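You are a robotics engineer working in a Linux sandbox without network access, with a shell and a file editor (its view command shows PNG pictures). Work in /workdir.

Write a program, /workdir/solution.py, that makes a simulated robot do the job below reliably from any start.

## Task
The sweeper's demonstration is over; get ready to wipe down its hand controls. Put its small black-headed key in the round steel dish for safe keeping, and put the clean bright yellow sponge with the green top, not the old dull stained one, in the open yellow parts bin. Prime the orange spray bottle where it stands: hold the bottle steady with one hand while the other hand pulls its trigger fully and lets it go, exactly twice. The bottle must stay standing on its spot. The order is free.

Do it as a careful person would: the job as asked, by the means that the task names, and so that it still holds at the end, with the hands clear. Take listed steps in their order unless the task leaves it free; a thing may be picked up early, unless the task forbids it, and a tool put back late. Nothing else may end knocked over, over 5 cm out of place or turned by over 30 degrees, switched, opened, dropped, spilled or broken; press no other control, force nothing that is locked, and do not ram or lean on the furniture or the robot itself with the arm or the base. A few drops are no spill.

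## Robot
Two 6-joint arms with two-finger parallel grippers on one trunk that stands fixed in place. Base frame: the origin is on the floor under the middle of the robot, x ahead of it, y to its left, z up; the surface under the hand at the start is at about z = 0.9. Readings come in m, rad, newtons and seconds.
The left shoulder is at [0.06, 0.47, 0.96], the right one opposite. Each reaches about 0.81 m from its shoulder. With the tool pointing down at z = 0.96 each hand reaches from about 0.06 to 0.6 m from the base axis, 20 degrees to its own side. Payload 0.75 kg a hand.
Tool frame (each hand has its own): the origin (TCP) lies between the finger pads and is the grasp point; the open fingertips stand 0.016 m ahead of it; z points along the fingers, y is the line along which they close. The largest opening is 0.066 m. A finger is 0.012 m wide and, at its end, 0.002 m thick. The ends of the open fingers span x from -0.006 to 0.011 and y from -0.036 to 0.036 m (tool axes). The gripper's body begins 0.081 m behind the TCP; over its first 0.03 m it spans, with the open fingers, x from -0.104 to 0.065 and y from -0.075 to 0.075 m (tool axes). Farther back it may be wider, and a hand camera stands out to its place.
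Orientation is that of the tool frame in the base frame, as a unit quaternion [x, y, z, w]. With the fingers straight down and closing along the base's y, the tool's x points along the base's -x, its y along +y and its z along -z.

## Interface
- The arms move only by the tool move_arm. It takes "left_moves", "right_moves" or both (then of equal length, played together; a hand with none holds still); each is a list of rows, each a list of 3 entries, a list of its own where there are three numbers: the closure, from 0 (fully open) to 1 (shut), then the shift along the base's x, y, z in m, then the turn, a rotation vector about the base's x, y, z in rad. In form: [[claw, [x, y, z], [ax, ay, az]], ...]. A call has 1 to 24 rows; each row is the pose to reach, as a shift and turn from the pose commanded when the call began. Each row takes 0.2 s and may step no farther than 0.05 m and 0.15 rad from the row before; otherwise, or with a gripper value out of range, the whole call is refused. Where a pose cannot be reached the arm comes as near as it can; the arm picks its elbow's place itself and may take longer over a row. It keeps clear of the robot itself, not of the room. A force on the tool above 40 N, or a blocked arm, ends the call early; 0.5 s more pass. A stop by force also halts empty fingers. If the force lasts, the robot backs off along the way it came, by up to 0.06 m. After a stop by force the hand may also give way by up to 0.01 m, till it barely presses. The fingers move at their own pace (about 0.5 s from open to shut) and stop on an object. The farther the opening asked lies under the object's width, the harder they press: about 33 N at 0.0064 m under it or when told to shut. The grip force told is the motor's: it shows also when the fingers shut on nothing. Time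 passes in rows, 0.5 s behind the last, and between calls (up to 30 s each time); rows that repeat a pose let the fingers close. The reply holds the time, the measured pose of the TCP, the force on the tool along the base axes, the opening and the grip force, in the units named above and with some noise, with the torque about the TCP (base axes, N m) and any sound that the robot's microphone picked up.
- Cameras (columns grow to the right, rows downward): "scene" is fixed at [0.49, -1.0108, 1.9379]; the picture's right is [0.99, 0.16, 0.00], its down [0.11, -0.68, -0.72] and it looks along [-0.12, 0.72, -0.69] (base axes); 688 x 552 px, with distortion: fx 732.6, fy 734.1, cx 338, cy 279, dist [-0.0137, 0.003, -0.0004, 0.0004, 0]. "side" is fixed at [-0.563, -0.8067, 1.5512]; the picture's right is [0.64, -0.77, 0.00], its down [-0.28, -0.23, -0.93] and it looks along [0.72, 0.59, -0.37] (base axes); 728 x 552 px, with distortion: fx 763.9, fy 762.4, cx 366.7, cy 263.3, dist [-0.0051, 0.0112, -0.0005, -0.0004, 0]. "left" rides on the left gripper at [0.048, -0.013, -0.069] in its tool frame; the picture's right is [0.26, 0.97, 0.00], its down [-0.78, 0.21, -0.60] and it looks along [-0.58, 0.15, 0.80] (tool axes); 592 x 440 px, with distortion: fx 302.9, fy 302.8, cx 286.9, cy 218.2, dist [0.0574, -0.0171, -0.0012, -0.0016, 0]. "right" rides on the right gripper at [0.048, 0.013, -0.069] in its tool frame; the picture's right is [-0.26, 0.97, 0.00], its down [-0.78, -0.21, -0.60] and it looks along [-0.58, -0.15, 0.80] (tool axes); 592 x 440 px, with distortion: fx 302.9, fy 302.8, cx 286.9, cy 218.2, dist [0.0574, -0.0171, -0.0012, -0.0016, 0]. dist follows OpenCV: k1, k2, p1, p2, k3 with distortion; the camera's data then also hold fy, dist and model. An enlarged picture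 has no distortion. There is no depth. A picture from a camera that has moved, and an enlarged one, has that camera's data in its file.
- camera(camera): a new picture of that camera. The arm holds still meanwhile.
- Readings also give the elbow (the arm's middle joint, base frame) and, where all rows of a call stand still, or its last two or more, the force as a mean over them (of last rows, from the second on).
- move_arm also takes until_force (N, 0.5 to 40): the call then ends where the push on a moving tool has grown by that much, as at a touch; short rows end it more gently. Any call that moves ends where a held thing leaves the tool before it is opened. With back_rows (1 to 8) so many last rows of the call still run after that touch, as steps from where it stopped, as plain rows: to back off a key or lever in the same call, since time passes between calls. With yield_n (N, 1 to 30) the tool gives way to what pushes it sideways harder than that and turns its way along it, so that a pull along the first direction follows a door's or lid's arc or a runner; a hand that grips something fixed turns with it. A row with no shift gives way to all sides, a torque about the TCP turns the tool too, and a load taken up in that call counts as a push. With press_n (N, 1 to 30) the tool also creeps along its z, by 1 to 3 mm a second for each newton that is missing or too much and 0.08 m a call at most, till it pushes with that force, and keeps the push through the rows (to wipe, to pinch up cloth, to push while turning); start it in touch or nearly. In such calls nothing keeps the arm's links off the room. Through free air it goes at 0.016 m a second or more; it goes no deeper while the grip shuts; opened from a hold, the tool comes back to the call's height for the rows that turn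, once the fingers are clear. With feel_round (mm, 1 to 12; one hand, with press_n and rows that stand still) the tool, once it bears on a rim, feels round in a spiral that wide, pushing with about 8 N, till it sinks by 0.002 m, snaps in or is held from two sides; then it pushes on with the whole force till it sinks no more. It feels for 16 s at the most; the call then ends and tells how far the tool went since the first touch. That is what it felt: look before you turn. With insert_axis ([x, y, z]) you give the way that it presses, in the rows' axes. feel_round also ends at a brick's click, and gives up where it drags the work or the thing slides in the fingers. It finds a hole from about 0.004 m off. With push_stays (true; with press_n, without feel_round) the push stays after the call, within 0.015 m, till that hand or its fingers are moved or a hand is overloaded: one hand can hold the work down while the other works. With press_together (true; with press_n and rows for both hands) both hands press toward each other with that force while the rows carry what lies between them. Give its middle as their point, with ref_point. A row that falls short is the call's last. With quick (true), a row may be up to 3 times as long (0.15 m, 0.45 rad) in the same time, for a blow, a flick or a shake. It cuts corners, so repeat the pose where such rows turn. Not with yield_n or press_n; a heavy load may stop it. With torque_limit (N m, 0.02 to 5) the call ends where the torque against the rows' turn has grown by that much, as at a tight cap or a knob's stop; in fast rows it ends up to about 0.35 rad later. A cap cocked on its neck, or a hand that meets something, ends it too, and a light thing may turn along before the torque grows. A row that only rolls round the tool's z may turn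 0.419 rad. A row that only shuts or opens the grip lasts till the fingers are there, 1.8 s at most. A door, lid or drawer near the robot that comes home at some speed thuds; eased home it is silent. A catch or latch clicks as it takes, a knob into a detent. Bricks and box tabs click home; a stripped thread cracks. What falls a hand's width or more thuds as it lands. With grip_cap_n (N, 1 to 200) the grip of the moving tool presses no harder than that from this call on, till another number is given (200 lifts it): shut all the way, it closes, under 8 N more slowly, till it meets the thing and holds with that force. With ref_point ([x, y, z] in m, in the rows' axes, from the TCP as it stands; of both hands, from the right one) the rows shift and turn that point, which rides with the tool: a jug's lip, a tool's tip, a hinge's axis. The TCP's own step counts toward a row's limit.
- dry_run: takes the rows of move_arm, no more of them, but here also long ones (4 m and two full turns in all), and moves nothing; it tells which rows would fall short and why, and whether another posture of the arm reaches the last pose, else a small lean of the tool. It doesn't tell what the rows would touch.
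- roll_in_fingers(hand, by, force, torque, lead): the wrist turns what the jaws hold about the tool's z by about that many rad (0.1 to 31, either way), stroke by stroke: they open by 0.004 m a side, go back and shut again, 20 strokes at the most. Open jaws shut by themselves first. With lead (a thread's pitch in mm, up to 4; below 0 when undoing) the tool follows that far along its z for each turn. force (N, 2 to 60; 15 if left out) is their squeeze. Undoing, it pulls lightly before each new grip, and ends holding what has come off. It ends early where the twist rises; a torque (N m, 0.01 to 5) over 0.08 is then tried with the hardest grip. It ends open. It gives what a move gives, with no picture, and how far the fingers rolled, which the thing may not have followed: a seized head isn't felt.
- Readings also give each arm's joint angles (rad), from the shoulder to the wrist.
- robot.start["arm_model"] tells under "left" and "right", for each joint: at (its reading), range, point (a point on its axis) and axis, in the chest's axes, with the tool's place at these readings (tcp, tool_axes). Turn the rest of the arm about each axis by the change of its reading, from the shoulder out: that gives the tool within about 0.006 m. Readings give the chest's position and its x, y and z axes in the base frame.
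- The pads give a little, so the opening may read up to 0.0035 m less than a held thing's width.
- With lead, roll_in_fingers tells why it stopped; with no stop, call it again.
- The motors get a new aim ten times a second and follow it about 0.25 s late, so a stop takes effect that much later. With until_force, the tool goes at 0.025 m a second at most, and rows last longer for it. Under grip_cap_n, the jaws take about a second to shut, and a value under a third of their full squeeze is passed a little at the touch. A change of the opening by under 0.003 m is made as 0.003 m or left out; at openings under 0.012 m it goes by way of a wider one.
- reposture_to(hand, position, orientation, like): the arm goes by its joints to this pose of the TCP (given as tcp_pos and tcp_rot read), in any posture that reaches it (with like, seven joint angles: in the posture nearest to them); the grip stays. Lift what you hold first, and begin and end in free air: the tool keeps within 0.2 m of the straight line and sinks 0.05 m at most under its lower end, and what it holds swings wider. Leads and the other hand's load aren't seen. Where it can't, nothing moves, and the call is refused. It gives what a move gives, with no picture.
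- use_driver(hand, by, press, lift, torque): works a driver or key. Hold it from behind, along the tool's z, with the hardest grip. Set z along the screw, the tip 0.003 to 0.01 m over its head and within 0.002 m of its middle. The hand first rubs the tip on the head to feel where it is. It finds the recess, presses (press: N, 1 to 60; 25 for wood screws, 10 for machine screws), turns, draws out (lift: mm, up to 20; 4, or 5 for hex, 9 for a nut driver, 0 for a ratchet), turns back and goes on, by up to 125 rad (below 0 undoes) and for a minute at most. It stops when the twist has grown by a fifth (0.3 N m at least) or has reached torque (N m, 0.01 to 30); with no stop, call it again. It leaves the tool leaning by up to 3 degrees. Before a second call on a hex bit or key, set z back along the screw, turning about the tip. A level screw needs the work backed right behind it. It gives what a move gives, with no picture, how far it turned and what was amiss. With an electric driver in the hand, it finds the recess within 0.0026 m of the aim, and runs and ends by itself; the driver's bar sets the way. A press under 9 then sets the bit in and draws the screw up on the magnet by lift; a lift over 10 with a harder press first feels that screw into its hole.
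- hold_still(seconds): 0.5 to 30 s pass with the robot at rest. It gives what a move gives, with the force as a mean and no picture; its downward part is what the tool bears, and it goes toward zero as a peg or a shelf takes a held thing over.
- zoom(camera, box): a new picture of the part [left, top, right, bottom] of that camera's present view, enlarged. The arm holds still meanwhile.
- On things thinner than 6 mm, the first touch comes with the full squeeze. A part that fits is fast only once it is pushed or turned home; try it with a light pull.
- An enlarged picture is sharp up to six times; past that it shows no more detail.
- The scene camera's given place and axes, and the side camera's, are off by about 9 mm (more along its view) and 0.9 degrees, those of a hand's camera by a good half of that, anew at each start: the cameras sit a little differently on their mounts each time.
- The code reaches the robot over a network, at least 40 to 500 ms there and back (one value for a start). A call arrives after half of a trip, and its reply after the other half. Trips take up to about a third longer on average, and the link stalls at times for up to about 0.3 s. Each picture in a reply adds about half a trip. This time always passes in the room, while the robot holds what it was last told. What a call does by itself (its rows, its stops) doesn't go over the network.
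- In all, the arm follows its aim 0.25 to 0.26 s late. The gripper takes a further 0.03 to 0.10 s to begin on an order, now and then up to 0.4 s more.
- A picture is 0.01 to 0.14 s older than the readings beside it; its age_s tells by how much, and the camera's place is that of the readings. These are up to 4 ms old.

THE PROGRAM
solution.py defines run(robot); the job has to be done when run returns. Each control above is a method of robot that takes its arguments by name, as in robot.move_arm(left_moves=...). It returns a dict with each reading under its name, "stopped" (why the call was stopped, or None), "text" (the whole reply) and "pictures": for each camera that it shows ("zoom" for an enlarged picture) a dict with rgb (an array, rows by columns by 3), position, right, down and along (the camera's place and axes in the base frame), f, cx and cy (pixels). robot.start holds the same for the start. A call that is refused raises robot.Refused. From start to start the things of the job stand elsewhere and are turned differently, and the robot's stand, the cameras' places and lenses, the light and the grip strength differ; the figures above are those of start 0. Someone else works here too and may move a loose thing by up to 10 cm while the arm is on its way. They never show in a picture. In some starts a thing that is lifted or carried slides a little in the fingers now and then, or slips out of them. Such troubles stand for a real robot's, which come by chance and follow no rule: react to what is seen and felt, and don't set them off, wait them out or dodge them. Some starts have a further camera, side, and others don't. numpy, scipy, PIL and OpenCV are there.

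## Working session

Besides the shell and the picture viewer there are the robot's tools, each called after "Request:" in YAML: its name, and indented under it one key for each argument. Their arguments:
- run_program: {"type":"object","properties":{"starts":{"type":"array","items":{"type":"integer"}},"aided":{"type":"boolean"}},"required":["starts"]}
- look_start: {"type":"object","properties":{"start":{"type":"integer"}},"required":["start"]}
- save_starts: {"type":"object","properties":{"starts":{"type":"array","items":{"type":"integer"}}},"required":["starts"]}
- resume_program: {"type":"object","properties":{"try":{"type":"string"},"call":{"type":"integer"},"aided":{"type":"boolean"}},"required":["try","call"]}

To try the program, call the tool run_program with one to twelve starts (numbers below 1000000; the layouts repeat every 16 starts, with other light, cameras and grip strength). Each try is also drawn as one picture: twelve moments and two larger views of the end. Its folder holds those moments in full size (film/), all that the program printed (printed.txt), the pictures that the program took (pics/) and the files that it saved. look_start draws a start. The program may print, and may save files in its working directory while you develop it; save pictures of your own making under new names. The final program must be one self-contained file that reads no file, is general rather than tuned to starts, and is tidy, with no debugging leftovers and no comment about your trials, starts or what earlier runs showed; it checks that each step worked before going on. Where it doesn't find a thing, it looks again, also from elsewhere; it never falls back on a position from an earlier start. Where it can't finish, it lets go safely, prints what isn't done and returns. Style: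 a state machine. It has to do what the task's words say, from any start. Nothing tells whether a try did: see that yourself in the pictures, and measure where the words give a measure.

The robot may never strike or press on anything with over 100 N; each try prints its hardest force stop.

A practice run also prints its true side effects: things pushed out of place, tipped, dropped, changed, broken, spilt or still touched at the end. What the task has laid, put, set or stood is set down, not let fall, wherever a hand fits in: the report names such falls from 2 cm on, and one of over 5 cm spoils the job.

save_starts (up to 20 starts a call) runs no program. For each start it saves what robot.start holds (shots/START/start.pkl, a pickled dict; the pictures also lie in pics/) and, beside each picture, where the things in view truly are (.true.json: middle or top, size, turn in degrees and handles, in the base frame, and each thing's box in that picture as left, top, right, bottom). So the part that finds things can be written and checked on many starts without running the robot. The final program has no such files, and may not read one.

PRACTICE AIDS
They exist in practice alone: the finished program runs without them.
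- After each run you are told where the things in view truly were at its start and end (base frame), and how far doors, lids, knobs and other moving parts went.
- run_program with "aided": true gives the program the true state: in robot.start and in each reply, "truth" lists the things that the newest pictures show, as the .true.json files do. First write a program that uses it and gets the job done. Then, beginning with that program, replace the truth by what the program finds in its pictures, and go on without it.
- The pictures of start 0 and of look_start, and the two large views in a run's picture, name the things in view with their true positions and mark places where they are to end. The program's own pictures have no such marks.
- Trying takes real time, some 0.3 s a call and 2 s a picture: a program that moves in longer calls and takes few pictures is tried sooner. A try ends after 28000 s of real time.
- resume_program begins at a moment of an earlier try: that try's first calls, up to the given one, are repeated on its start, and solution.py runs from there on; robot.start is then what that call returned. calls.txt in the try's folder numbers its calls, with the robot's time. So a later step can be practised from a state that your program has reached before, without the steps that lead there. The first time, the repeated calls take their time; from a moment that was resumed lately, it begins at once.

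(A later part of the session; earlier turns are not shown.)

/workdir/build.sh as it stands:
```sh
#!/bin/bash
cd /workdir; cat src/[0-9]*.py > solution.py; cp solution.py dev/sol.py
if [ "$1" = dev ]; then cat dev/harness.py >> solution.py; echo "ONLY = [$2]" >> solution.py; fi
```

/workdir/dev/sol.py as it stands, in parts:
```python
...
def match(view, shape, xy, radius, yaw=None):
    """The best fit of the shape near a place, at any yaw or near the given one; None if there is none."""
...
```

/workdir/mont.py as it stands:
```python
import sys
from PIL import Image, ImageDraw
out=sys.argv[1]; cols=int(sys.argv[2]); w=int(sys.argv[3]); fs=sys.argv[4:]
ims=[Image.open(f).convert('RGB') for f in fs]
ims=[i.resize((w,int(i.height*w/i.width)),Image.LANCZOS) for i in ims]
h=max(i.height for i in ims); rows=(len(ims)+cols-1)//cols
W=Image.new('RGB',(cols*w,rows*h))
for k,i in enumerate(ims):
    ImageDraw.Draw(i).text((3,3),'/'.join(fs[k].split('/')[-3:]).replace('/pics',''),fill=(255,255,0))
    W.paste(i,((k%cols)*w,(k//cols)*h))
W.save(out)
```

Request:
run_program:
  starts: [64,65,66,67,68,69,70,71,72,73,74,75]

```text
start 64: the program ran to its end; ended at 229 s after 191 calls; force stops 0; side effects: none; picture: runs/038_start64/film.png
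truly, at the start (base frame, m): sweeper key middle [0.37, 0.099, 0.903], turned -180.0 degrees; steel parts dish middle [0.366, 0.245, 0.921], turned 78.0 degrees; sponge middle [0.35, -0.114, 0.916]; parts bin middle [0.404, -0.361, 0.962], turned 154.0 degrees; degreaser spray middle [0.574, 0.002, 1.035], turned -62.0 degrees; degreaser spray trigger middle [0.557, 0.035, 1.125], turned to -0.0 degrees (shut 0.0, open 20.0); glass cleaner spray trigger middle [0.586, -0.533, 1.125], turned to -0.0 degrees (shut 0.0, open 20.0); glass cleaner spray middle [0.62, -0.52, 1.035], turned 20.0 degrees; measuring jug middle [0.64, 0.52, 0.972], turned -80.0 degrees
truly, at the end (base frame, m): sweeper key middle [0.368, 0.245, 0.917], turned -164.0 degrees; steel parts dish middle [0.366, 0.245, 0.921], turned 78.0 degrees; sponge middle [0.431, -0.315, 0.92]; parts bin middle [0.404, -0.361, 0.962], turned 154.0 degrees; degreaser spray middle [0.575, 0.001, 1.035], turned -62.0 degrees; degreaser spray trigger middle [0.558, 0.034, 1.125], turned to -0.0 degrees (shut 0.0, open 20.0); glass cleaner spray trigger middle [0.586, -0.533, 1.125], turned to -0.0 degrees (shut 0.0, open 20.0); glass cleaner spray middle [0.62, -0.52, 1.035], turned 20.0 degrees; measuring jug middle [0.64, 0.52, 0.972], turned -80.0 degrees
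truly, parts that move: degreaser spray trigger turns from 0 (shut) to 20 (open) degrees: -0 at the start, -0 to 20 on the way, -0 at the end; glass cleaner spray trigger turns from 0 (shut) to 20 (open) degrees: -0 at the start, -0 to -0 on the way, -0 at the end
PICK: the key is not where it was
The job is done.

start 65: the program ran to its end; ended at 226 s after 178 calls; force stops 0; side effects: none; picture: runs/038_start65/film.png
truly, at the start (base frame, m): sweeper key middle [0.37, 0.199, 0.903], turned -180.0 degrees; steel parts dish middle [0.463, 0.348, 0.921], turned -165.0 degrees; sponge middle [0.515, -0.085, 0.916]; parts bin middle [0.413, -0.301, 0.962], turned -3.0 degrees; degreaser spray middle [0.408, 0.11, 1.035], turned -16.0 degrees; degreaser spray trigger middle [0.372, 0.12, 1.125], turned to -0.0 degrees (shut 0.0, open 20.0); glass cleaner spray trigger middle [0.586, -0.433, 1.125], turned to -0.0 degrees (shut 0.0, open 20.0); glass cleaner spray middle [0.62, -0.42, 1.035], turned 20.0 degrees; measuring jug middle [0.64, 0.62, 0.972], turned -80.0 degrees; torch middle [0.63, 0.33, 0.922], turned -90.0 degrees
truly, at the end (base frame, m): sweeper key middle [0.464, 0.346, 0.917], turned -165.0 degrees; steel parts dish middle [0.463, 0.348, 0.921], turned -165.0 degrees; sponge middle [0.407, -0.36, 0.92]; parts bin middle [0.413, -0.301, 0.962], turned -3.0 degrees; degreaser spray middle [0.409, 0.107, 1.035], turned -16.0 degrees; degreaser spray trigger middle [0.373, 0.118, 1.125], turned to -0.0 degrees (shut 0.0, open 20.0); glass cleaner spray trigger middle [0.586, -0.433, 1.125], turned to -0.0 degrees (shut 0.0, open 20.0); glass cleaner spray middle [0.62, -0.42, 1.035], turned 20.0 degrees
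truly, parts that move: degreaser spray trigger turns from 0 (shut) to 20 (open) degrees: -0 at the start, -0 to 20 on the way, -0 at the end; glass cleaner spray trigger turns from 0 (shut) to 20 (open) degrees: -0 at the start, -0 to -0 on the way, -0 at the end
The job is done.

start 66: the program ran to its end; ended at 204 s after 168 calls; force stops 0; side effects: none; picture: runs/038_start66/film.png
truly, at the start (base frame, m): sweeper key middle [0.37, 0.099, 0.903], turned -180.0 degrees; steel parts dish middle [0.434, 0.299, 0.921], turned 72.0 degrees; sponge middle [0.402, -0.116, 0.916]; parts bin middle [0.413, -0.347, 0.962], turned 70.0 degrees; degreaser spray middle [0.491, 0.054, 1.035], turned -77.0 degrees; degreaser spray trigger middle [0.483, 0.09, 1.125], turned to -0.0 degrees (shut 0.0, open 20.0); glass cleaner spray trigger middle [0.586, -0.533, 1.125], turned to -0.0 degrees (shut 0.0, open 20.0); glass cleaner spray middle [0.62, -0.52, 1.035], turned 20.0 degrees; measuring jug middle [0.64, 0.52, 0.972], turned -80.0 degrees
truly, at the end (base frame, m): sweeper key middle [0.432, 0.302, 0.917], turned -148.0 degrees; steel parts dish middle [0.434, 0.299, 0.921], turned 72.0 degrees; sponge middle [0.453, -0.35, 0.92]; parts bin middle [0.423, -0.35, 0.962], turned 70.0 degrees; degreaser spray middle [0.493, 0.057, 1.035], turned -77.0 degrees; degreaser spray trigger middle [0.485, 0.092, 1.125], turned to -0.0 degrees (shut 0.0, open 20.0); glass cleaner spray trigger middle [0.586, -0.533, 1.125], turned to -0.0 degrees (shut 0.0, open 20.0); glass cleaner spray middle [0.62, -0.52, 1.035], turned 20.0 degrees; measuring jug middle [0.64, 0.52, 0.972], turned -80.0 degrees
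truly, parts that move: degreaser spray trigger turns from 0 (shut) to 20 (open) degrees: -0 at the start, -0 to 20 on the way, -0 at the end; glass cleaner spray trigger turns from 0 (shut) to 20 (open) degrees: -0 at the start, -0 to -0 on the way, -0 at the end
The job is done.

start 67: the program ran to its end; ended at 203 s after 167 calls; force stops 0; side effects: none; picture: runs/038_start67/film.png
truly, at the start (base frame, m): sweeper key middle [0.47, 0.099, 0.903], turned -180.0 degrees; steel parts dish middle [0.512, 0.304, 0.921], turned 32.0 degrees; sponge middle [0.588, -0.168, 0.916]; parts bin middle [0.508, -0.399, 0.962], turned -160.0 degrees; degreaser spray middle [0.553, 0.029, 1.035], turned -155.0 degrees; degreaser spray trigger middle [0.586, 0.045, 1.125], turned to -0.0 degrees (shut 0.0, open 20.0); glass cleaner spray trigger middle [0.686, -0.533, 1.125], turned to -0.0 degrees (shut 0.0, open 20.0)
truly, at the end (base frame, m): sweeper key middle [0.517, 0.301, 0.917], turned -166.0 degrees; steel parts dish middle [0.512, 0.304, 0.921], turned 32.0 degrees; sponge middle [0.522, -0.461, 0.92]; parts bin middle [0.508, -0.399, 0.962], turned -160.0 degrees; degreaser spray middle [0.555, 0.03, 1.035], turned -154.0 degrees; degreaser spray trigger middle [0.588, 0.045, 1.125], turned to -0.0 degrees (shut 0.0, open 20.0); glass cleaner spray trigger middle [0.686, -0.533, 1.125], turned to -0.0 degrees (shut 0.0, open 20.0)
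truly, parts that move: degreaser spray trigger turns from 0 (shut) to 20 (open) degrees: -0 at the start, -0 to 20 on the way, -0 at the end; glass cleaner spray trigger turns from 0 (shut) to 20 (open) degrees: -0 at the start, -0 to -0 on the way, -0 at the end
The job is done.

start 68: the program ran to its end; ended at 207 s after 170 calls; force stops 0; side effects: none; picture: runs/038_start68/film.png
truly, at the start (base frame, m): sweeper key middle [0.47, 0.099, 0.903], turned 180.0 degrees; steel parts dish middle [0.518, 0.282, 0.921], turned -136.0 degrees; sponge middle [0.593, -0.181, 0.916]; parts bin middle [0.489, -0.411, 0.962], turned -40.0 degrees; degreaser spray middle [0.546, -0.064, 1.035], turned -176.0 degrees; degreaser spray trigger middle [0.583, -0.062, 1.125], turned to -0.0 degrees (shut 0.0, open 20.0)
truly, at the end (base frame, m): sweeper key middle [0.522, 0.282, 0.917], turned -164.0 degrees; steel parts dish middle [0.518, 0.282, 0.921], turned -136.0 degrees; sponge middle [0.494, -0.401, 0.92]; parts bin middle [0.5, -0.4, 0.962], turned -40.0 degrees; degreaser spray middle [0.549, -0.064, 1.035], turned -178.0 degrees; degreaser spray trigger middle [0.585, -0.062, 1.125], turned to -0.0 degrees (shut 0.0, open 20.0); glass cleaner spray trigger middle [0.685, -0.533, 1.125], turned to -0.0 degrees (shut 0.0, open 20.0)
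truly, parts that move: degreaser spray trigger turns from 0 (shut) to 20 (open) degrees: -0 at the start, -0 to 20 on the way, -0 at the end; glass cleaner spray trigger turns from 0 (shut) to 20 (open) degrees: -0 at the start, -0 to -0 on the way, -0 at the end
The job is done.

start 69: the program ran to its end; ended at 237 s after 188 calls; force stops 0; side effects: none; picture: runs/038_start69/film.png
truly, at the start (base frame, m): sweeper key middle [0.47, 0.149, 0.903], turned -180.0 degrees; steel parts dish middle [0.556, 0.337, 0.921], turned 154.0 degrees; sponge middle [0.474, -0.203, 0.916]; parts bin middle [0.556, -0.416, 0.962], turned -173.0 degrees; degreaser spray middle [0.547, 0.051, 1.035], turned 120.0 degrees; degreaser spray trigger middle [0.565, 0.019, 1.125], turned to -0.0 degrees (shut 0.0, open 20.0); glass cleaner spray trigger middle [0.686, -0.483, 1.125], turned to -0.0 degrees (shut 0.0, open 20.0)
truly, at the end (base frame, m): sweeper key middle [0.557, 0.327, 0.917], turned -159.0 degrees; steel parts dish middle [0.556, 0.337, 0.921], turned 155.0 degrees; sponge middle [0.579, -0.474, 0.92]; parts bin middle [0.556, -0.416, 0.962], turned -173.0 degrees; degreaser spray middle [0.549, 0.047, 1.035], turned 117.0 degrees; degreaser spray trigger middle [0.566, 0.014, 1.125], turned to -0.0 degrees (shut 0.0, open 20.0); glass cleaner spray trigger middle [0.686, -0.483, 1.125], turned to -0.0 degrees (shut 0.0, open 20.0)
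truly, parts that move: degreaser spray trigger turns from 0 (shut) to 20 (open) degrees: -0 at the start, -0 to 20 on the way, -0 at the end; glass cleaner spray trigger turns from 0 (shut) to 20 (open) degrees: -0 at the start, -0 to -0 on the way, -0 at the end
PICK: the key is not where it was
The job is done.

start 70: the program ran to its end; ended at 270 s after 202 calls; force stops 0; side effects: none; picture: runs/038_start70/film.png
truly, at the start (base frame, m): sweeper key middle [0.47, 0.149, 0.903], turned -180.0 degrees; steel parts dish middle [0.571, 0.182, 0.921], turned 5.0 degrees; sponge middle [0.439, -0.14, 0.916]; parts bin middle [0.51, -0.362, 0.962], turned 95.0 degrees; degreaser spray middle [0.474, 0.035, 1.035], turned -4.0 degrees; degreaser spray trigger middle [0.437, 0.037, 1.125], turned to -0.0 degrees (shut 0.0, open 20.0); glass cleaner spray trigger middle [0.686, -0.483, 1.125], turned to -0.0 degrees (shut 0.0, open 20.0)
truly, at the end (base frame, m): sweeper key middle [0.47, 0.149, 0.903], turned -180.0 degrees; steel parts dish middle [0.571, 0.182, 0.921], turned 5.0 degrees; sponge middle [0.543, -0.348, 0.92]; parts bin middle [0.51, -0.362, 0.962], turned 94.0 degrees; degreaser spray middle [0.475, 0.034, 1.035], turned -4.0 degrees; degreaser spray trigger middle [0.438, 0.036, 1.125], turned to -0.0 degrees (shut 0.0, open 20.0); glass cleaner spray trigger middle [0.686, -0.483, 1.125], turned to -0.0 degrees (shut 0.0, open 20.0)
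truly, parts that move: degreaser spray trigger turns from 0 (shut) to 20 (open) degrees: -0 at the start, -0 to 20 on the way, -0 at the end; glass cleaner spray trigger turns from 0 (shut) to 20 (open) degrees: -0 at the start, -0 to -0 on the way, -0 at the end
MAKE_ROOM: the key is not where it was
MAKE_ROOM: the key is not where it was
MAKE_ROOM: the key is not where it was
MAKE_ROOM: the key is not where it was
Not done: the key is not in the dish

start 71: the program ran to its end; ended at 198 s after 171 calls; force stops 0; side effects: none; picture: runs/038_start71/film.png
truly, at the start (base frame, m): sweeper key middle [0.42, 0.199, 0.903], turned -180.0 degrees; steel parts dish middle [0.521, 0.302, 0.921], turned 3.0 degrees; sponge middle [0.491, -0.098, 0.916]; parts bin middle [0.512, -0.345, 0.962], turned 1.0 degrees; degreaser spray middle [0.544, 0.083, 1.035], turned 13.0 degrees; degreaser spray trigger middle [0.508, 0.075, 1.125], turned to -0.0 degrees (shut 0.0, open 20.0); glass cleaner spray trigger middle [0.636, -0.433, 1.125], turned to -0.0 degrees (shut 0.0, open 20.0); glass cleaner spray middle [0.67, -0.42, 1.035], turned 20.0 degrees
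truly, at the end (base frame, m): sweeper key middle [0.52, 0.3, 0.917], turned -166.0 degrees; steel parts dish middle [0.521, 0.302, 0.921], turned 3.0 degrees; sponge middle [0.507, -0.376, 0.92]; parts bin middle [0.512, -0.345, 0.962], turned 1.0 degrees; degreaser spray middle [0.544, 0.083, 1.035], turned 13.0 degrees; degreaser spray trigger middle [0.508, 0.075, 1.125], turned to -0.0 degrees (shut 0.0, open 20.0); glass cleaner spray trigger middle [0.636, -0.433, 1.125], turned to -0.0 degrees (shut 0.0, open 20.0); glass cleaner spray middle [0.67, -0.42, 1.035], turned 20.0 degrees
truly, parts that move: degreaser spray trigger turns from 0 (shut) to 20 (open) degrees: -0 at the start, -0 to 20 on the way, -0 at the end; glass cleaner spray trigger turns from 0 (shut) to 20 (open) degrees: -0 at the start, -0 to -0 on the way, -0 at the end
The job is done.

start 72: the program ran to its end; ended at 240 s after 197 calls; force stops 0; side effects: none; picture: runs/038_start72/film.png
truly, at the start (base frame, m): sweeper key middle [0.52, 0.149, 0.903], turned -180.0 degrees; steel parts dish middle [0.562, 0.313, 0.921], turned -66.0 degrees; sponge middle [0.49, -0.164, 0.916]; parts bin middle [0.543, -0.396, 0.962], turned -37.0 degrees; degreaser spray middle [0.56, 0.01, 1.035], turned 72.0 degrees; degreaser spray trigger middle [0.549, -0.025, 1.125], turned to -0.0 degrees (shut 0.0, open 20.0); glass cleaner spray trigger middle [0.736, -0.483, 1.125], turned to -0.0 degrees (shut 0.0, open 20.0)
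truly, at the end (base frame, m): sweeper key middle [0.565, 0.313, 0.917], turned -163.0 degrees; steel parts dish middle [0.562, 0.313, 0.921], turned -66.0 degrees; sponge middle [0.526, -0.436, 0.92]; parts bin middle [0.543, -0.396, 0.962], turned -37.0 degrees; degreaser spray middle [0.561, 0.009, 1.035], turned 71.0 degrees; degreaser spray trigger middle [0.55, -0.026, 1.125], turned to -0.0 degrees (shut 0.0, open 20.0); glass cleaner spray trigger middle [0.736, -0.483, 1.125], turned to -0.0 degrees (shut 0.0, open 20.0)
truly, parts that move: degreaser spray trigger turns from 0 (shut) to 20 (open) degrees: -0 at the start, -0 to 20 on the way, -0 at the end; glass cleaner spray trigger turns from 0 (shut) to 20 (open) degrees: -0 at the start, -0 to -0 on the way, -0 at the end
The job is done.

start 73: the program ran to its end; ended at 287 s after 179 calls; force stops 0; side effects: none; picture: runs/038_start73/film.png
truly, at the start (base frame, m): sweeper key middle [0.37, 0.199, 0.903], turned -180.0 degrees; steel parts dish middle [0.413, 0.364, 0.921], turned -42.0 degrees; sponge middle [0.499, -0.07, 0.916]; parts bin middle [0.406, -0.284, 0.962], turned 70.0 degrees; degreaser spray middle [0.365, 0.039, 1.035], turned 153.0 degrees; degreaser spray trigger middle [0.398, 0.022, 1.125], turned to -0.0 degrees (shut 0.0, open 20.0); glass cleaner spray trigger middle [0.586, -0.433, 1.125], turned to -0.0 degrees (shut 0.0, open 20.0); glass cleaner spray middle [0.62, -0.42, 1.035], turned 20.0 degrees
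truly, at the end (base frame, m): sweeper key middle [0.412, 0.361, 0.917], turned -150.0 degrees; steel parts dish middle [0.413, 0.364, 0.921], turned -42.0 degrees; sponge middle [0.358, -0.255, 0.92]; parts bin middle [0.406, -0.284, 0.962], turned 70.0 degrees; degreaser spray middle [0.366, 0.037, 1.035], turned 153.0 degrees; degreaser spray trigger middle [0.399, 0.021, 1.125], turned to -0.0 degrees (shut 0.0, open 20.0); glass cleaner spray trigger middle [0.586, -0.433, 1.125], turned to -0.0 degrees (shut 0.0, open 20.0); glass cleaner spray middle [0.62, -0.42, 1.035], turned 20.0 degrees
truly, parts that move: degreaser spray trigger turns from 0 (shut) to 20 (open) degrees: -0 at the start, -0 to 20 on the way, -0 at the end; glass cleaner spray trigger turns from 0 (shut) to 20 (open) degrees: -0 at the start, -0 to -0 on the way, -0 at the end
The job is done.

start 74: the program ran to its end; ended at 201 s after 166 calls; force stops 0; side effects: none; picture: runs/038_start74/film.png
truly, at the start (base frame, m): sweeper key middle [0.42, 0.249, 0.903], turned -180.0 degrees; steel parts dish middle [0.545, 0.459, 0.921], turned 165.0 degrees; sponge middle [0.492, -0.048, 0.916]; parts bin middle [0.445, -0.228, 0.962], turned 87.0 degrees; degreaser spray middle [0.487, 0.167, 1.035], turned -178.0 degrees; degreaser spray trigger middle [0.524, 0.169, 1.125], turned to -0.0 degrees (shut 0.0, open 20.0); glass cleaner spray trigger middle [0.636, -0.383, 1.125], turned to -0.0 degrees (shut 0.0, open 20.0); glass cleaner spray middle [0.67, -0.37, 1.035], turned 20.0 degrees
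truly, at the end (base frame, m): sweeper key middle [0.545, 0.459, 0.917], turned -151.0 degrees; steel parts dish middle [0.545, 0.459, 0.921], turned 166.0 degrees; sponge middle [0.425, -0.204, 0.92]; parts bin middle [0.445, -0.226, 0.962], turned 87.0 degrees; degreaser spray middle [0.488, 0.169, 1.035], turned -174.0 degrees; degreaser spray trigger middle [0.525, 0.173, 1.125], turned to -0.0 degrees (shut 0.0, open 20.0); glass cleaner spray trigger middle [0.636, -0.383, 1.125], turned to -0.0 degrees (shut 0.0, open 20.0); glass cleaner spray middle [0.67, -0.37, 1.035], turned 20.0 degrees
truly, parts that move: degreaser spray trigger turns from 0 (shut) to 20 (open) degrees: -0 at the start, -0 to 20 on the way, -0 at the end; glass cleaner spray trigger turns from 0 (shut) to 20 (open) degrees: -0 at the start, -0 to -0 on the way, -0 at the end; charger switch turns from 0 (shut) to 90 (open) degrees: 0 at the start, 0 to 0 on the way, 0 at the end
The job is done.

start 75: the program ran to its end; ended at 284 s after 188 calls; force stops 0; side effects: none; picture: runs/038_start75/film.png
truly, at the start (base frame, m): sweeper key middle [0.52, 0.249, 0.903], turned -180.0 degrees; steel parts dish middle [0.557, 0.464, 0.921], turned -149.0 degrees; sponge middle [0.546, -0.036, 0.916]; parts bin middle [0.549, -0.237, 0.962], turned -12.0 degrees; degreaser spray middle [0.51, 0.157, 1.035], turned -54.0 degrees; degreaser spray trigger middle [0.488, 0.187, 1.125], turned to -0.0 degrees (shut 0.0, open 20.0); glass cleaner spray trigger middle [0.736, -0.383, 1.125], turned to -0.0 degrees (shut 0.0, open 20.0)
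truly, at the end (base frame, m): sweeper key middle [0.562, 0.462, 0.917], turned -164.0 degrees; steel parts dish middle [0.557, 0.464, 0.921], turned -149.0 degrees; sponge middle [0.556, -0.193, 0.92]; parts bin middle [0.549, -0.237, 0.962], turned -12.0 degrees; degreaser spray middle [0.512, 0.162, 1.035], turned -70.0 degrees; degreaser spray trigger middle [0.499, 0.196, 1.125], turned to -0.0 degrees (shut 0.0, open 20.0)
truly, parts that move: degreaser spray trigger turns from 0 (shut) to 20 (open) degrees: -0 at the start, -0 to 20 on the way, -0 at the end; glass cleaner spray trigger turns from 0 (shut) to 20 (open) degrees: -0 at the start, -0 to -0 on the way, -0 at the end
LET_GO: the right hand cannot reach its goal
LET_GO: the right hand cannot reach its goal
LET_GO: the right hand cannot reach its goal
LET_GO: the right hand cannot reach its goal
LET_GO: the right hand cannot reach its goal
LET_GO: the right hand cannot reach its goal
LET_GO: the right hand cannot reach its goal
LET_GO: the right hand cannot reach its goal
LET_GO: the right hand cannot reach its goal
LET_GO: the right hand cannot reach its goal
LET_GO: the right hand cannot reach its goal
LET_GO: the right hand cannot reach its goal
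LET_GO: the right hand cannot reach its goal
LET_GO: the right hand cannot reach its goal
The job is done.
```

View /workdir/runs/038_start70/film.png

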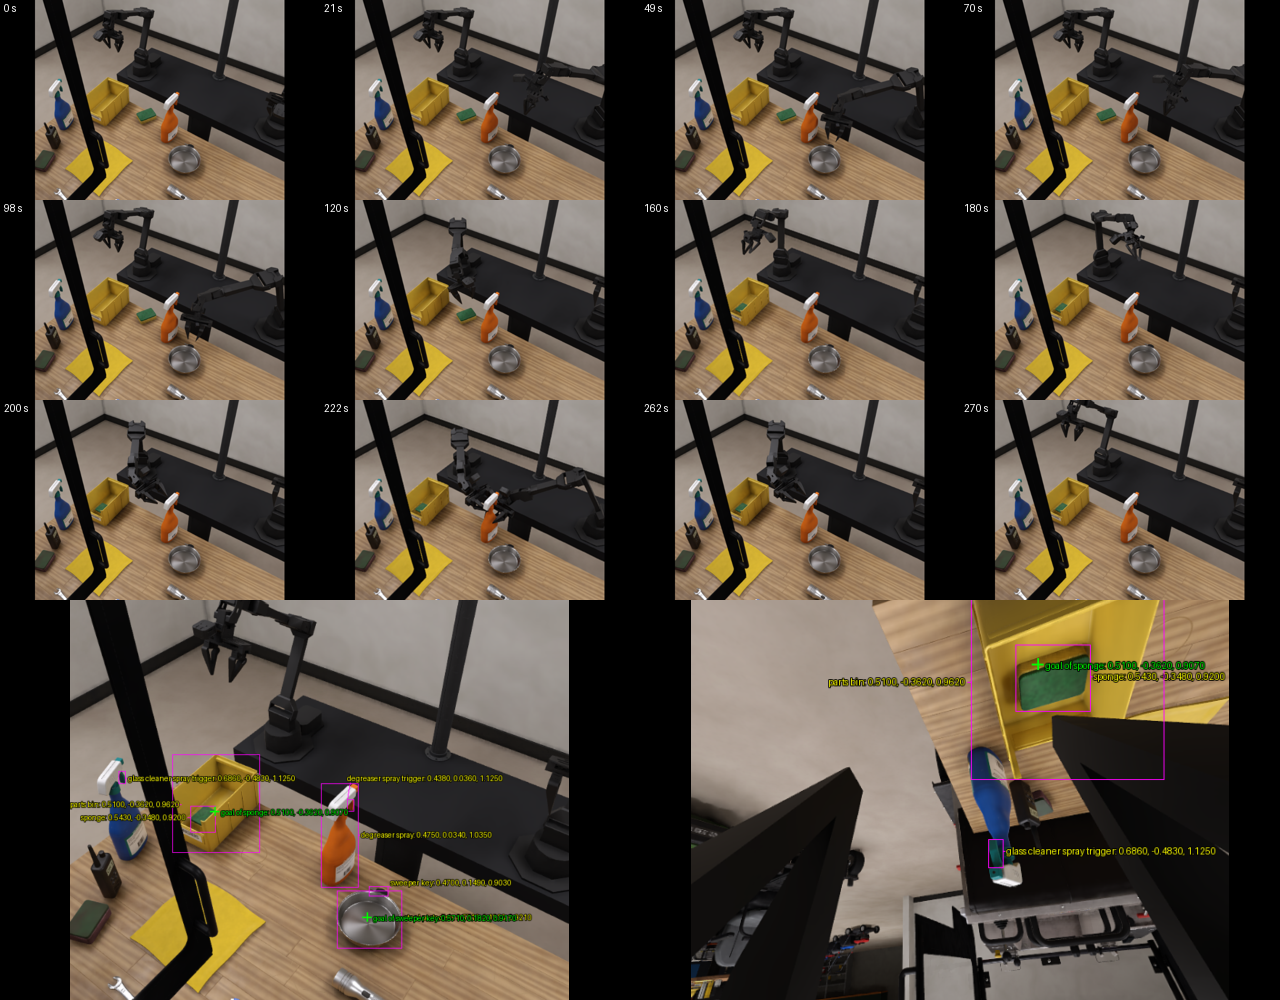

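```bash
cd /workdir; head -50 runs/038_start70/calls.txt | cut -c1-160; ls runs/038_start70/pics | grep png | head -50 | tr '\n' ' '; tail -32 runs/038_start75/calls.txt | cut -c1-200
```

```text
1 2.1 s move_arm
2 2.2 s camera
3 3.5 s move_arm
4 3.6 s camera
5 4.9 s move_arm
6 5.0 s camera
7 6.3 s move_arm
8 6.5 s camera
9 9.9 s move_arm
10 10.0 s camera
11 10.3 s camera
12 10.6 s camera
13 10.8 s camera
14 11.4 s zoom
15 13.0 s move_arm
16 13.1 s camera
17 13.5 s camera
18 14.2 s camera
19 16.2 s move_arm
20 21.1 s move_arm
21 21.2 s camera
22 25.6 s move_arm
23 25.7 s camera
24 26.1 s camera
25 28.3 s move_arm
26 29.2 s move_arm
27 32.7 s move_arm
28 32.8 s camera
29 36.5 s move_arm
30 36.6 s camera
31 37.0 s camera
32 37.2 s camera
33 38.7 s move_arm
34 38.8 s camera
35 39.2 s camera
36 39.9 s camera
37 41.8 s move_arm
38 45.5 s move_arm
39 45.6 s camera
40 49.1 s move_arm
41 49.2 s camera
42 49.6 s camera
43 50.9 s move_arm
44 51.7 s move_arm
45 55.5 s move_arm
46 55.7 s camera
47 59.4 s move_arm
48 59.5 s camera
49 59.8 s camera
50 60.1 s camera
000_left.png 000_right.png 000_scene.png 000_side.png 002_left.png 004_left.png 006_right.png 009_right.png 011_scene.png 012_left.png 013_left.png 014_scene.png 015_zoom.png 017_scene.png 018_left.png 019_left.png 023_scene.png 025_scene.png 026_left.png 031_scene.png 033_scene.png 034_left.png 035_left.png 037_scene.png 038_left.png 039_left.png 043_scene.png 045_scene.png 046_left.png 051_scene.png 053_scene.png 054_left.png 055_left.png 057_scene.png 058_left.png 059_left.png 063_scene.png 065_scene.png 066_left.png 071_scene.png 073_scene.png 074_left.png 075_left.png 077_scene.png 078_left.png 079_left.png 083_scene.png 085_scene.png 086_left.png 091_scene.png 157 233.6 s move_arm
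158 235.0 s move_arm
159 236.2 s move_arm
160 238.3 s move_arm
161 239.5 s move_arm
162 241.6 s move_arm
163 243.0 s move_arm
164 244.3 s move_arm
165 245.5 s move_arm
166 246.8 s move_arm
167 248.1 s move_arm
168 249.3 s move_arm
169 250.6 s move_arm
170 251.8 s move_arm
171 253.1 s move_arm
172 254.3 s move_arm
173 255.6 s move_arm
174 256.8 s move_arm
175 258.1 s move_arm
176 259.4 s move_arm
177 260.6 s move_arm
178 263.9 s move_arm
179 264.3 s camera
180 267.7 s move_arm
181 268.0 s camera
182 269.6 s move_arm
183 275.0 s move_arm
184 275.3 s camera
185 279.0 s move_arm
186 279.3 s camera
187 283.0 s move_arm
188 283.3 s camera
```

```bash
cd /workdir && P=runs/038_start70/pics && python3 mont.py /tmp/m70.png 3 520 $P/015_zoom.png $P/018_left.png $P/026_left.png $P/038_left.png $P/046_left.png $P/066_left.png
```

```text
(no output)
```

View /tmp/m70.png

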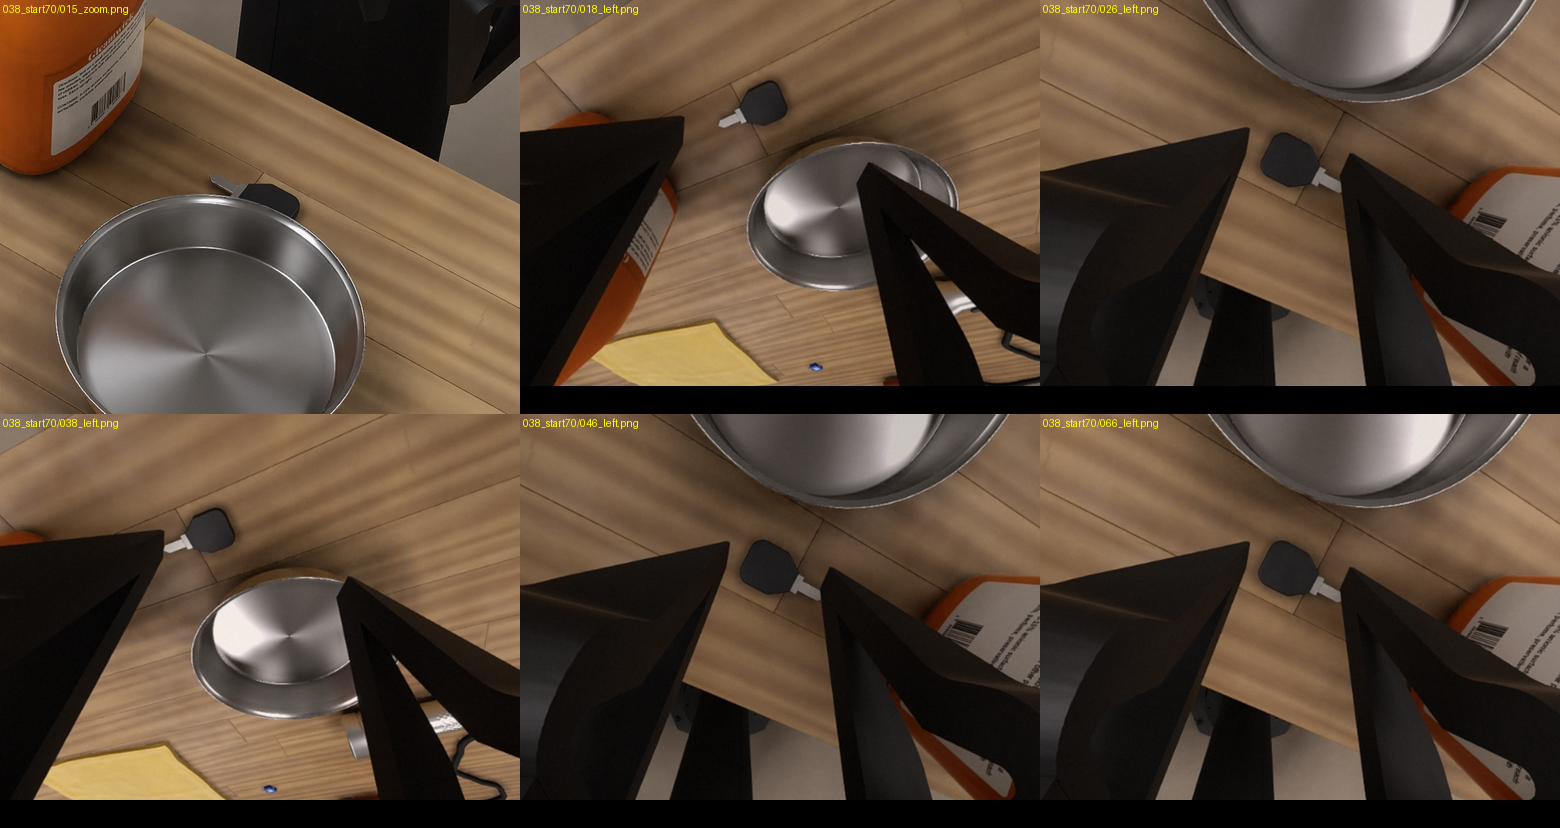

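```bash
cd /workdir && cp solution.py solution_038.py && ./build.sh dev 0
```

```text
(no output)
```

Request:
run_program:
  starts: [70]
  aided: true

```text
start 70: the program ran to its end; ended at 59 s after 48 calls; force stops 0; side effects: none; picture: runs/039_start70/film.png
truly, at the start (base frame, m): sweeper key middle [0.47, 0.149, 0.903], turned -180.0 degrees; steel parts dish middle [0.571, 0.182, 0.921], turned 5.0 degrees; sponge middle [0.439, -0.14, 0.916]; parts bin middle [0.51, -0.362, 0.962], turned 95.0 degrees; degreaser spray middle [0.474, 0.035, 1.035], turned -4.0 degrees; degreaser spray trigger middle [0.437, 0.037, 1.125], turned to -0.0 degrees (shut 0.0, open 20.0); glass cleaner spray trigger middle [0.686, -0.483, 1.125], turned to -0.0 degrees (shut 0.0, open 20.0)
truly, at the end (base frame, m): sweeper key middle [0.47, 0.149, 0.903], turned -180.0 degrees; steel parts dish middle [0.571, 0.182, 0.921], turned 5.0 degrees; sponge middle [0.439, -0.14, 0.916]; parts bin middle [0.51, -0.362, 0.962], turned 95.0 degrees; degreaser spray middle [0.474, 0.035, 1.035], turned -4.0 degrees; degreaser spray trigger middle [0.437, 0.037, 1.125], turned to -0.0 degrees (shut 0.0, open 20.0); glass cleaner spray trigger middle [0.686, -0.483, 1.125], turned to -0.0 degrees (shut 0.0, open 20.0)
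truly, parts that move: degreaser spray trigger turns from 0 (shut) to 20 (open) degrees: -0 at the start, -0 to -0 on the way, -0 at the end; glass cleaner spray trigger turns from 0 (shut) to 20 (open) degrees: -0 at the start, -0 to -0 on the way, -0 at the end
MAKE_ROOM: the key is not where it was
MAKE_ROOM: the key is not where it was
Not done: the key is not in the dish
max force 28 heard []
```

```bash
cd /workdir && sed -n '/== FIND/,$p' runs/039_start70/trace.txt | head -90 | cut -c1-170
```

```text
== FIND KeyErrand at call 8, 6 s
     plan left cost 0.52 own 0.50 clear [50.] q [-0.62  0.26  1.13  0.21  1.47 -0.11] 0.0s
  #9 l 13 rows tcp [0.477 0.223 1.095] w 65.9 g 0 F 22 q [-0.62  0.26  1.15  0.2   1.46 -0.11]  
  #10 camera scene ([0.439, -0.14, 0.916], None, None)
     dish 0.75 1.00 193 [1.1 0.3 2.4|-0.0 0.3 -1.3] at 0.575 0.186 0 chi [1]
     bottle 0.86 1.00 318 [0.8 -0.2 -0.1|-0.1 -0.0 -0.0] at 0.480 0.037 177 chi [0]
     other bottle 0.70 0.97 210 [-1.9 -2.6 -1.4|-0.0 0.1 3.2] at 0.725 -0.471 24 chi [1]
     sponge 0.99 1.00 212 [-1.2 -0.1 -1.0|0.1 -0.1 -0.1] at 0.443 -0.138 153 chi [0]
     bin 0.94 0.80 560 [1.2 1.2 -2.5|0.1 -0.1 -0.1] at 0.512 -0.363 5 chi [0]
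  #11 camera left ([0.439, -0.14, 0.916], None, None)
     dish 0.96 0.88 455 [-5.5 -6.3 7.8|-0.9 -0.7 -2.2] at 0.569 0.178 -0 chi [0]
  #12 camera left ([0.439, -0.14, 0.916], None, None)
     inside False
  #13 camera scene ([0.439, -0.14, 0.916], None, None)
     dish 0.74 1.00 188 [0.6 -0.0 1.6|-0.1 0.3 -2.4] at 0.572 0.185 0 chi [1]
     bottle 0.84 1.00 307 [0.4 -0.2 0.0|-0.0 -0.0 -0.2] at 0.477 0.037 177 chi [0]
     other bottle 0.69 0.98 209 [-1.4 -2.5 -0.9|-0.0 0.1 2.5] at 0.723 -0.472 24 chi [0]
     sponge 0.99 1.00 212 [-0.7 0.0 -0.7|0.0 -0.1 -0.1] at 0.440 -0.139 153 chi [0]
     bin 0.94 0.80 556 [0.8 1.1 -1.9|0.1 -0.1 -0.2] at 0.510 -0.364 4 chi [0]
  #14 zoom scene ([0.439, -0.14, 0.916], None, None)
     key NEW 0.62 1.00 205 [0.0 0.0 -0.0|0.0 0.0 0.0] at 0.471 0.164 -91 chi [0]
     plan left cost 0.19 own 0.16 clear [47.] q [-0.63  0.52  1.    0.    1.62  0.03] 0.0s
  #15 l 4 rows tcp [0.461 0.169 1.014] w 65.9 g 0 F 28 q [-0.64  0.51  0.99 -0.01  1.62  0.02]  
  #16 camera scene ([0.439, -0.14, 0.916], None, None)
     dish 0.75 1.00 191 [0.0 -0.7 1.1|-0.0 0.2 -2.5] at 0.572 0.184 0 chi [2]
     bottle 0.87 0.84 267 [0.4 0.0 0.2|-0.0 -0.0 -0.3] at 0.477 0.036 177 chi [0]
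     (key? 0.60 0.52 30 in sight 0.75)
     other bottle 0.70 0.98 212 [-1.2 -2.4 -0.7|-0.0 0.0 1.9] at 0.723 -0.473 24 chi [0]
     sponge 0.99 1.00 212 [-0.4 0.1 -0.5|0.0 -0.1 -0.0] at 0.440 -0.140 153 chi [0]
     bin 0.93 0.80 553 [0.8 1.3 -1.4|0.1 -0.1 0.1] at 0.510 -0.364 5 chi [0]
  #17 camera left ([0.439, -0.14, 0.916], None, None)
     key 0.98 1.00 219 [2.3 -1.3 -4.2|0.1 -0.3 2.3] at 0.474 0.162 -88 chi [1]
     dish 0.99 0.77 495 [-0.7 0.1 0.5|0.0 -0.2 -2.1] at 0.570 0.184 0 chi [0]
     plan none
== MAKE_ROOM KeyErrand at call 17, 12 s
  #18 camera left ([0.439, -0.14, 0.916], None, None)
     plan left cost 2.53 own 1.19 clear [20. 18. 13. 13. 10.  9. 13. 13. 13.] q [-0.84  0.37  1.48  0.52  1.1   1.85] 0.6s
  #19 l 2 rows tcp [0.46  0.167 1.013] w 35.9 g 0 F 25 q [-0.64  0.51  0.99 -0.01  1.62  0.03]  
  #20 l 19 rows tcp [0.434 0.192 1.159] w 35.9 g 0 F 9 q [-0.72  0.12  1.16  0.19  1.43  0.7 ]  
  #21 camera scene ([0.439, -0.14, 0.916], None, None)
     dish 0.67 1.00 171 [1.0 -0.1 0.9|-0.1 0.2 -2.1] at 0.571 0.183 0 chi [1]
     bottle 0.87 1.00 321 [0.0 -0.5 0.1|-0.1 -0.1 0.2] at 0.475 0.035 177 chi [0]
     key 0.64 0.52 32 [-0.3 -4.0 0.1|-0.0 0.0 178.6] at 0.472 0.159 89 chi [422, 0]
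     other bottle 0.69 0.99 209 [-0.8 -1.8 -0.6|-0.0 0.0 1.6] at 0.722 -0.474 24 chi [0]
     sponge 0.99 1.00 212 [-0.2 0.1 -0.5|0.0 -0.1 -0.1] at 0.438 -0.141 153 chi [0]
     bin 0.94 0.80 556 [0.8 1.1 -1.2|0.0 -0.1 -0.0] at 0.509 -0.365 5 chi [0]
  #22 l 17 rows tcp [0.461 0.158 0.966] w 35.9 g 0 F 6 q [-0.83  0.37  1.47  0.5   1.09  1.85]  
  #23 camera scene ([0.439, -0.14, 0.916], None, None)
     dish 0.69 1.00 175 [0.2 -0.7 0.9|-0.1 0.2 -2.1] at 0.570 0.183 -0 chi [1]
     bottle 0.86 1.00 313 [0.2 -0.1 0.2|-0.0 -0.1 -0.1] at 0.475 0.035 177 chi [0]
     key 0.69 0.54 33 [-0.2 0.3 0.0|-0.0 -0.0 -0.4] at 0.471 0.159 86 chi [0]
     other bottle 0.70 0.98 212 [-0.8 -1.8 -0.5|-0.0 0.0 1.3] at 0.722 -0.474 24 chi [0]
     sponge 0.99 1.00 210 [-0.1 0.2 -0.4|0.0 -0.1 -0.1] at 0.438 -0.141 153 chi [0]
     bin 0.93 0.80 556 [0.8 1.0 -1.1|0.0 -0.1 0.0] at 0.509 -0.366 5 chi [0]
  #24 camera left ([0.439, -0.14, 0.916], None, None)
     key 0.92 0.91 249 [-0.5 4.0 0.1|0.0 -0.0 -176.0] at 0.470 0.162 -90 chi [774, 0]
     dish 0.97 0.28 450 [-2.3 -0.8 0.7|-0.0 -0.1 -2.1] at 0.568 0.182 -0 chi [0]
!! setback
== RECOVER KeyErrand at call 24, 25 s
  #25 l 2 rows tcp [0.462 0.158 0.965] w 65.9 g 0 F 4 q [-0.83  0.37  1.47  0.51  1.09  1.85]  
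  #26 l 1 rows tcp [0.458 0.157 0.981] w 65.9 g 0 F 15 q [-0.84  0.34  1.47  0.51  1.1   1.85]  
== CHOOSE KeyErrand at call 26, 28 s
== FIND KeyErrand at call 26, 28 s
     plan left cost 0.61 own 0.59 clear [50.] q [-0.64  0.24  1.16  0.21  1.46 -0.12] 0.0s
  #27 l 14 rows tcp [0.461 0.191 1.099] w 65.9 g 0 F 10 q [-0.75  0.18  1.3   0.38  1.28  0.89]  
  #28 camera scene ([0.439, -0.14, 0.916], None, None)
     dish 0.66 1.00 169 [0.2 -0.6 0.6|-0.1 0.2 -2.1] at 0.570 0.183 -0 chi [2]
     bottle 0.89 1.00 324 [0.3 -0.0 0.2|-0.0 -0.1 0.0] at 0.475 0.035 177 chi [0]
     key 0.60 0.54 30 [-0.8 -4.7 0.1|-0.0 0.0 178.6] at 0.471 0.158 89 chi [414, 0]
     other bottle 0.69 0.98 209 [-0.6 -1.5 -0.4|-0.0 0.0 1.0] at 0.722 -0.475 24 chi [0]
     sponge 0.99 1.00 210 [0.0 0.2 -0.4|0.0 -0.1 -0.0] at 0.438 -0.141 153 chi [0]
     bin 0.93 0.80 553 [0.7 1.0 -0.9|0.0 -0.1 -0.0] at 0.509 -0.366 5 chi [0]
  #29 l 14 rows tcp [0.467 0.215 1.106] w 65.9 g 0 F 25 q [-0.65  0.23  1.16  0.21  1.46 -0.16]  
  #30 camera scene ([0.439, -0.14, 0.916], None, None)
     dish 0.67 1.00 171 [0.2 -0.3 0.6|-0.1 0.2 -2.0] at 0.570 0.183 -0 chi [1]
     bottle 0.85 1.00 310 [0.1 -0.1 0.2|-0.0 -0.1 -0.1] at 0.475 0.035 177 chi [0]
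     key 0.67 0.54 33 [-0.3 0.6 0.0|-0.0 -0.0 -0.5] at 0.470 0.159 86 chi [0]
     other bottle 0.70 0.98 211 [-0.6 -1.5 -0.4|-0.0 0.0 1.1] at 0.721 -0.475 24 chi [0]
     sponge 0.99 1.00 210 [0.1 0.2 -0.3|0.0 -0.1 -0.1] at 0.438 -0.141 153 chi [0]
     bin 0.93 0.80 553 [0.7 1.0 -0.9|0.0 -0.1 0.0] at 0.509 -0.366 5 chi [0]
  #31 camera left ([0.439, -0.14, 0.916], None, None)
     (key? 0.82 0.19 36 in sight 0.15)
     dish 0.93 0.92 434 [1.3 0.5 1.4|0.1 -0.1 -2.0] at 0.571 0.183 -0 chi [0]
  #32 camera left ([0.439, -0.14, 0.916], None, None)
     inside False
     plan left cost 0.16 own 0.16 clear [50.] q [-0.61  0.46  1.1  -0.    1.58  0.02] 0.0s
  #33 l 4 rows tcp [0.463 0.189 1.004] w 65.9 g 0 F 26 q [-0.61  0.46  1.1   0.    1.55 -0.  ]  
  #34 camera scene ([0.439, -0.14, 0.916], None, None)
     dish 0.68 1.00 173 [-0.3 -0.4 0.6|-0.0 0.2 -2.0] at 0.570 0.183 0 chi [1]
     bottle 0.88 0.94 299 [-0.0 -0.3 0.1|-0.0 -0.1 -0.2] at 0.475 0.035 177 chi [0]
```

```bash
cd /workdir && cat > dev/flips.py <<'EOF'
import re,glob,sys,numpy as np
n=0
for f in sorted(sum([glob.glob('/workdir/runs/%s_*/trace.txt'%p) for p in sys.argv[1:]],[])):
    cam=state=None
    for l in open(f):
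        if l.startswith('=='): state=l.split()[1]
        m=re.match(r'  #(\d+) (camera|zoom) (\w+)',l)
        if m: cam=m.group(0).strip()
        m=re.match(r'     (bottle|key|dish|sponge|bin) (\d\.\d\d) (\d\.\d\d) (\d+) \[(.*?)\|(.*?)\] at .* chi \[(-?\d+), ',l)
        if m: print(f.split('/')[-2],state,cam,l.strip()[:100])
EOF
python3 dev/flips.py 032 033 034 035 036 037
```

```text
032_start33 FIND #26 camera scene dish 0.93 1.00 238 [-54.0 34.1 -0.1|0.0 0.1 -0.5] at 0.410 0.379 -0 chi [228, 0]
032_start38 MAKE_ROOM #26 camera scene dish 0.78 1.00 236 [34.1 45.4 1.1|-0.2 -0.1 1.6] at 0.600 0.228 -0 chi [201, 0]
032_start42 CHOOSE #187 camera side bin 0.61 0.78 404 [10.4 -0.1 -0.7|0.1 -0.2 -170.0] at 0.453 -0.233 -173 chi [89, 1]
032_start42 CHOOSE #189 camera scene bin 0.83 0.84 560 [-9.9 1.8 0.1|-0.1 -0.1 170.2] at 0.443 -0.234 -3 chi [45, 0]
033_start51 FIND #69 camera scene bin 0.86 0.58 540 [-7.6 -60.3 0.6|0.1 -0.2 0.2] at 0.498 -0.447 111 chi [263, 0]
033_start53 PLAN_PRIMING #105 camera left bottle 0.71 1.00 395 [1.7 5.4 -6.2|0.4 0.1 -179.4] at 0.543 0.062 -59 chi [5473, 0]
033_start60 FIND #61 camera scene bin 0.90 0.92 596 [62.6 12.1 0.4|-0.0 -0.0 -0.4] at 0.558 -0.348 112 chi [329, 0]
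034_start52 FIND #34 camera left key 0.86 1.00 167 [-44.6 -38.8 -1.5|0.0 0.0 0.2] at 0.431 0.074 -89 chi [181, 0]
034_start61 FIND #43 zoom left key 0.65 1.00 163 [39.5 65.4 -0.3|0.0 0.0 3.9] at 0.465 0.227 -85 chi [494, 0]
034_start62 FIND #13 camera left bottle 0.81 0.53 385 [6.5 2.8 -5.8|0.9 -0.1 178.8] at 0.567 0.071 -35 chi [3212, 1]
034_start62 FIND #15 camera scene bottle 0.91 0.50 138 [-8.2 -3.0 -0.0|0.0 0.0 -179.5] at 0.560 0.067 146 chi [1679, 0]
035_start0 LET_GO #230 camera scene bottle 0.91 0.86 279 [-30.8 -49.3 0.1|-0.0 0.0 0.1] at 0.576 0.004 117 chi [72, 0]
035_start11 FIND #75 camera left key 0.74 1.00 171 [36.9 -66.2 -4.0|0.1 0.2 2.5] at 0.562 0.195 -87 chi [211, 1]
035_start11 LET_GO #263 camera scene bottle 0.92 0.88 260 [-31.3 -48.7 0.1|0.0 -0.1 -3.0] at 0.517 0.156 123 chi [110, 0]
035_start14 FIND #17 camera scene dish 0.78 1.00 210 [-0.9 61.5 1.4|0.0 0.2 1.7] at 0.596 0.341 -0 chi [242, 1]
035_start14 LET_GO #226 camera scene bottle 0.92 0.88 319 [56.9 12.5 0.0|-0.1 -0.0 0.7] at 0.562 0.066 148 chi [153, 0]
035_start3 FIND #18 camera side bottle 0.82 0.64 155 [1.0 -1.9 -0.5|-0.0 0.0 178.0] at 0.546 0.028 -157 chi [195, 0]
035_start3 FIND #20 camera scene bottle 0.85 1.00 338 [-1.1 2.8 -0.8|0.0 0.1 -175.1] at 0.544 0.031 22 chi [194, 0]
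035_start3 PICK #69 camera left key 0.92 0.76 154 [20.2 56.7 -1.5|0.0 -0.0 2.2] at 0.481 0.171 -87 chi [430, 0]
035_start3 FIND #74 camera left key 0.99 0.69 109 [8.0 24.0 -0.1|0.0 0.0 -0.4] at 0.488 0.195 -88 chi [47, 0]
035_start3 LET_GO #247 camera right bottle 0.69 0.47 400 [49.4 -28.7 0.1|0.0 0.0 -0.8] at 0.545 0.032 25 chi [266, 0]
035_start5 FIND #59 camera left key 0.94 1.00 257 [-61.2 41.1 -0.3|-0.0 -0.0 1.4] at 0.410 0.202 -89 chi [235, 0]
035_start5 HOLD_BOTTLE #220 camera left bottle 0.78 0.55 620 [-26.2 -52.2 0.3|0.1 0.0 -0.2] at 0.541 0.054 -61 chi [325, 0]
035_start9 HOLD_BOTTLE #202 camera left bottle 0.69 0.54 530 [8.5 -57.4 0.1|-0.1 0.3 -1.1] at 0.363 0.042 -28 chi [332, 0]
```

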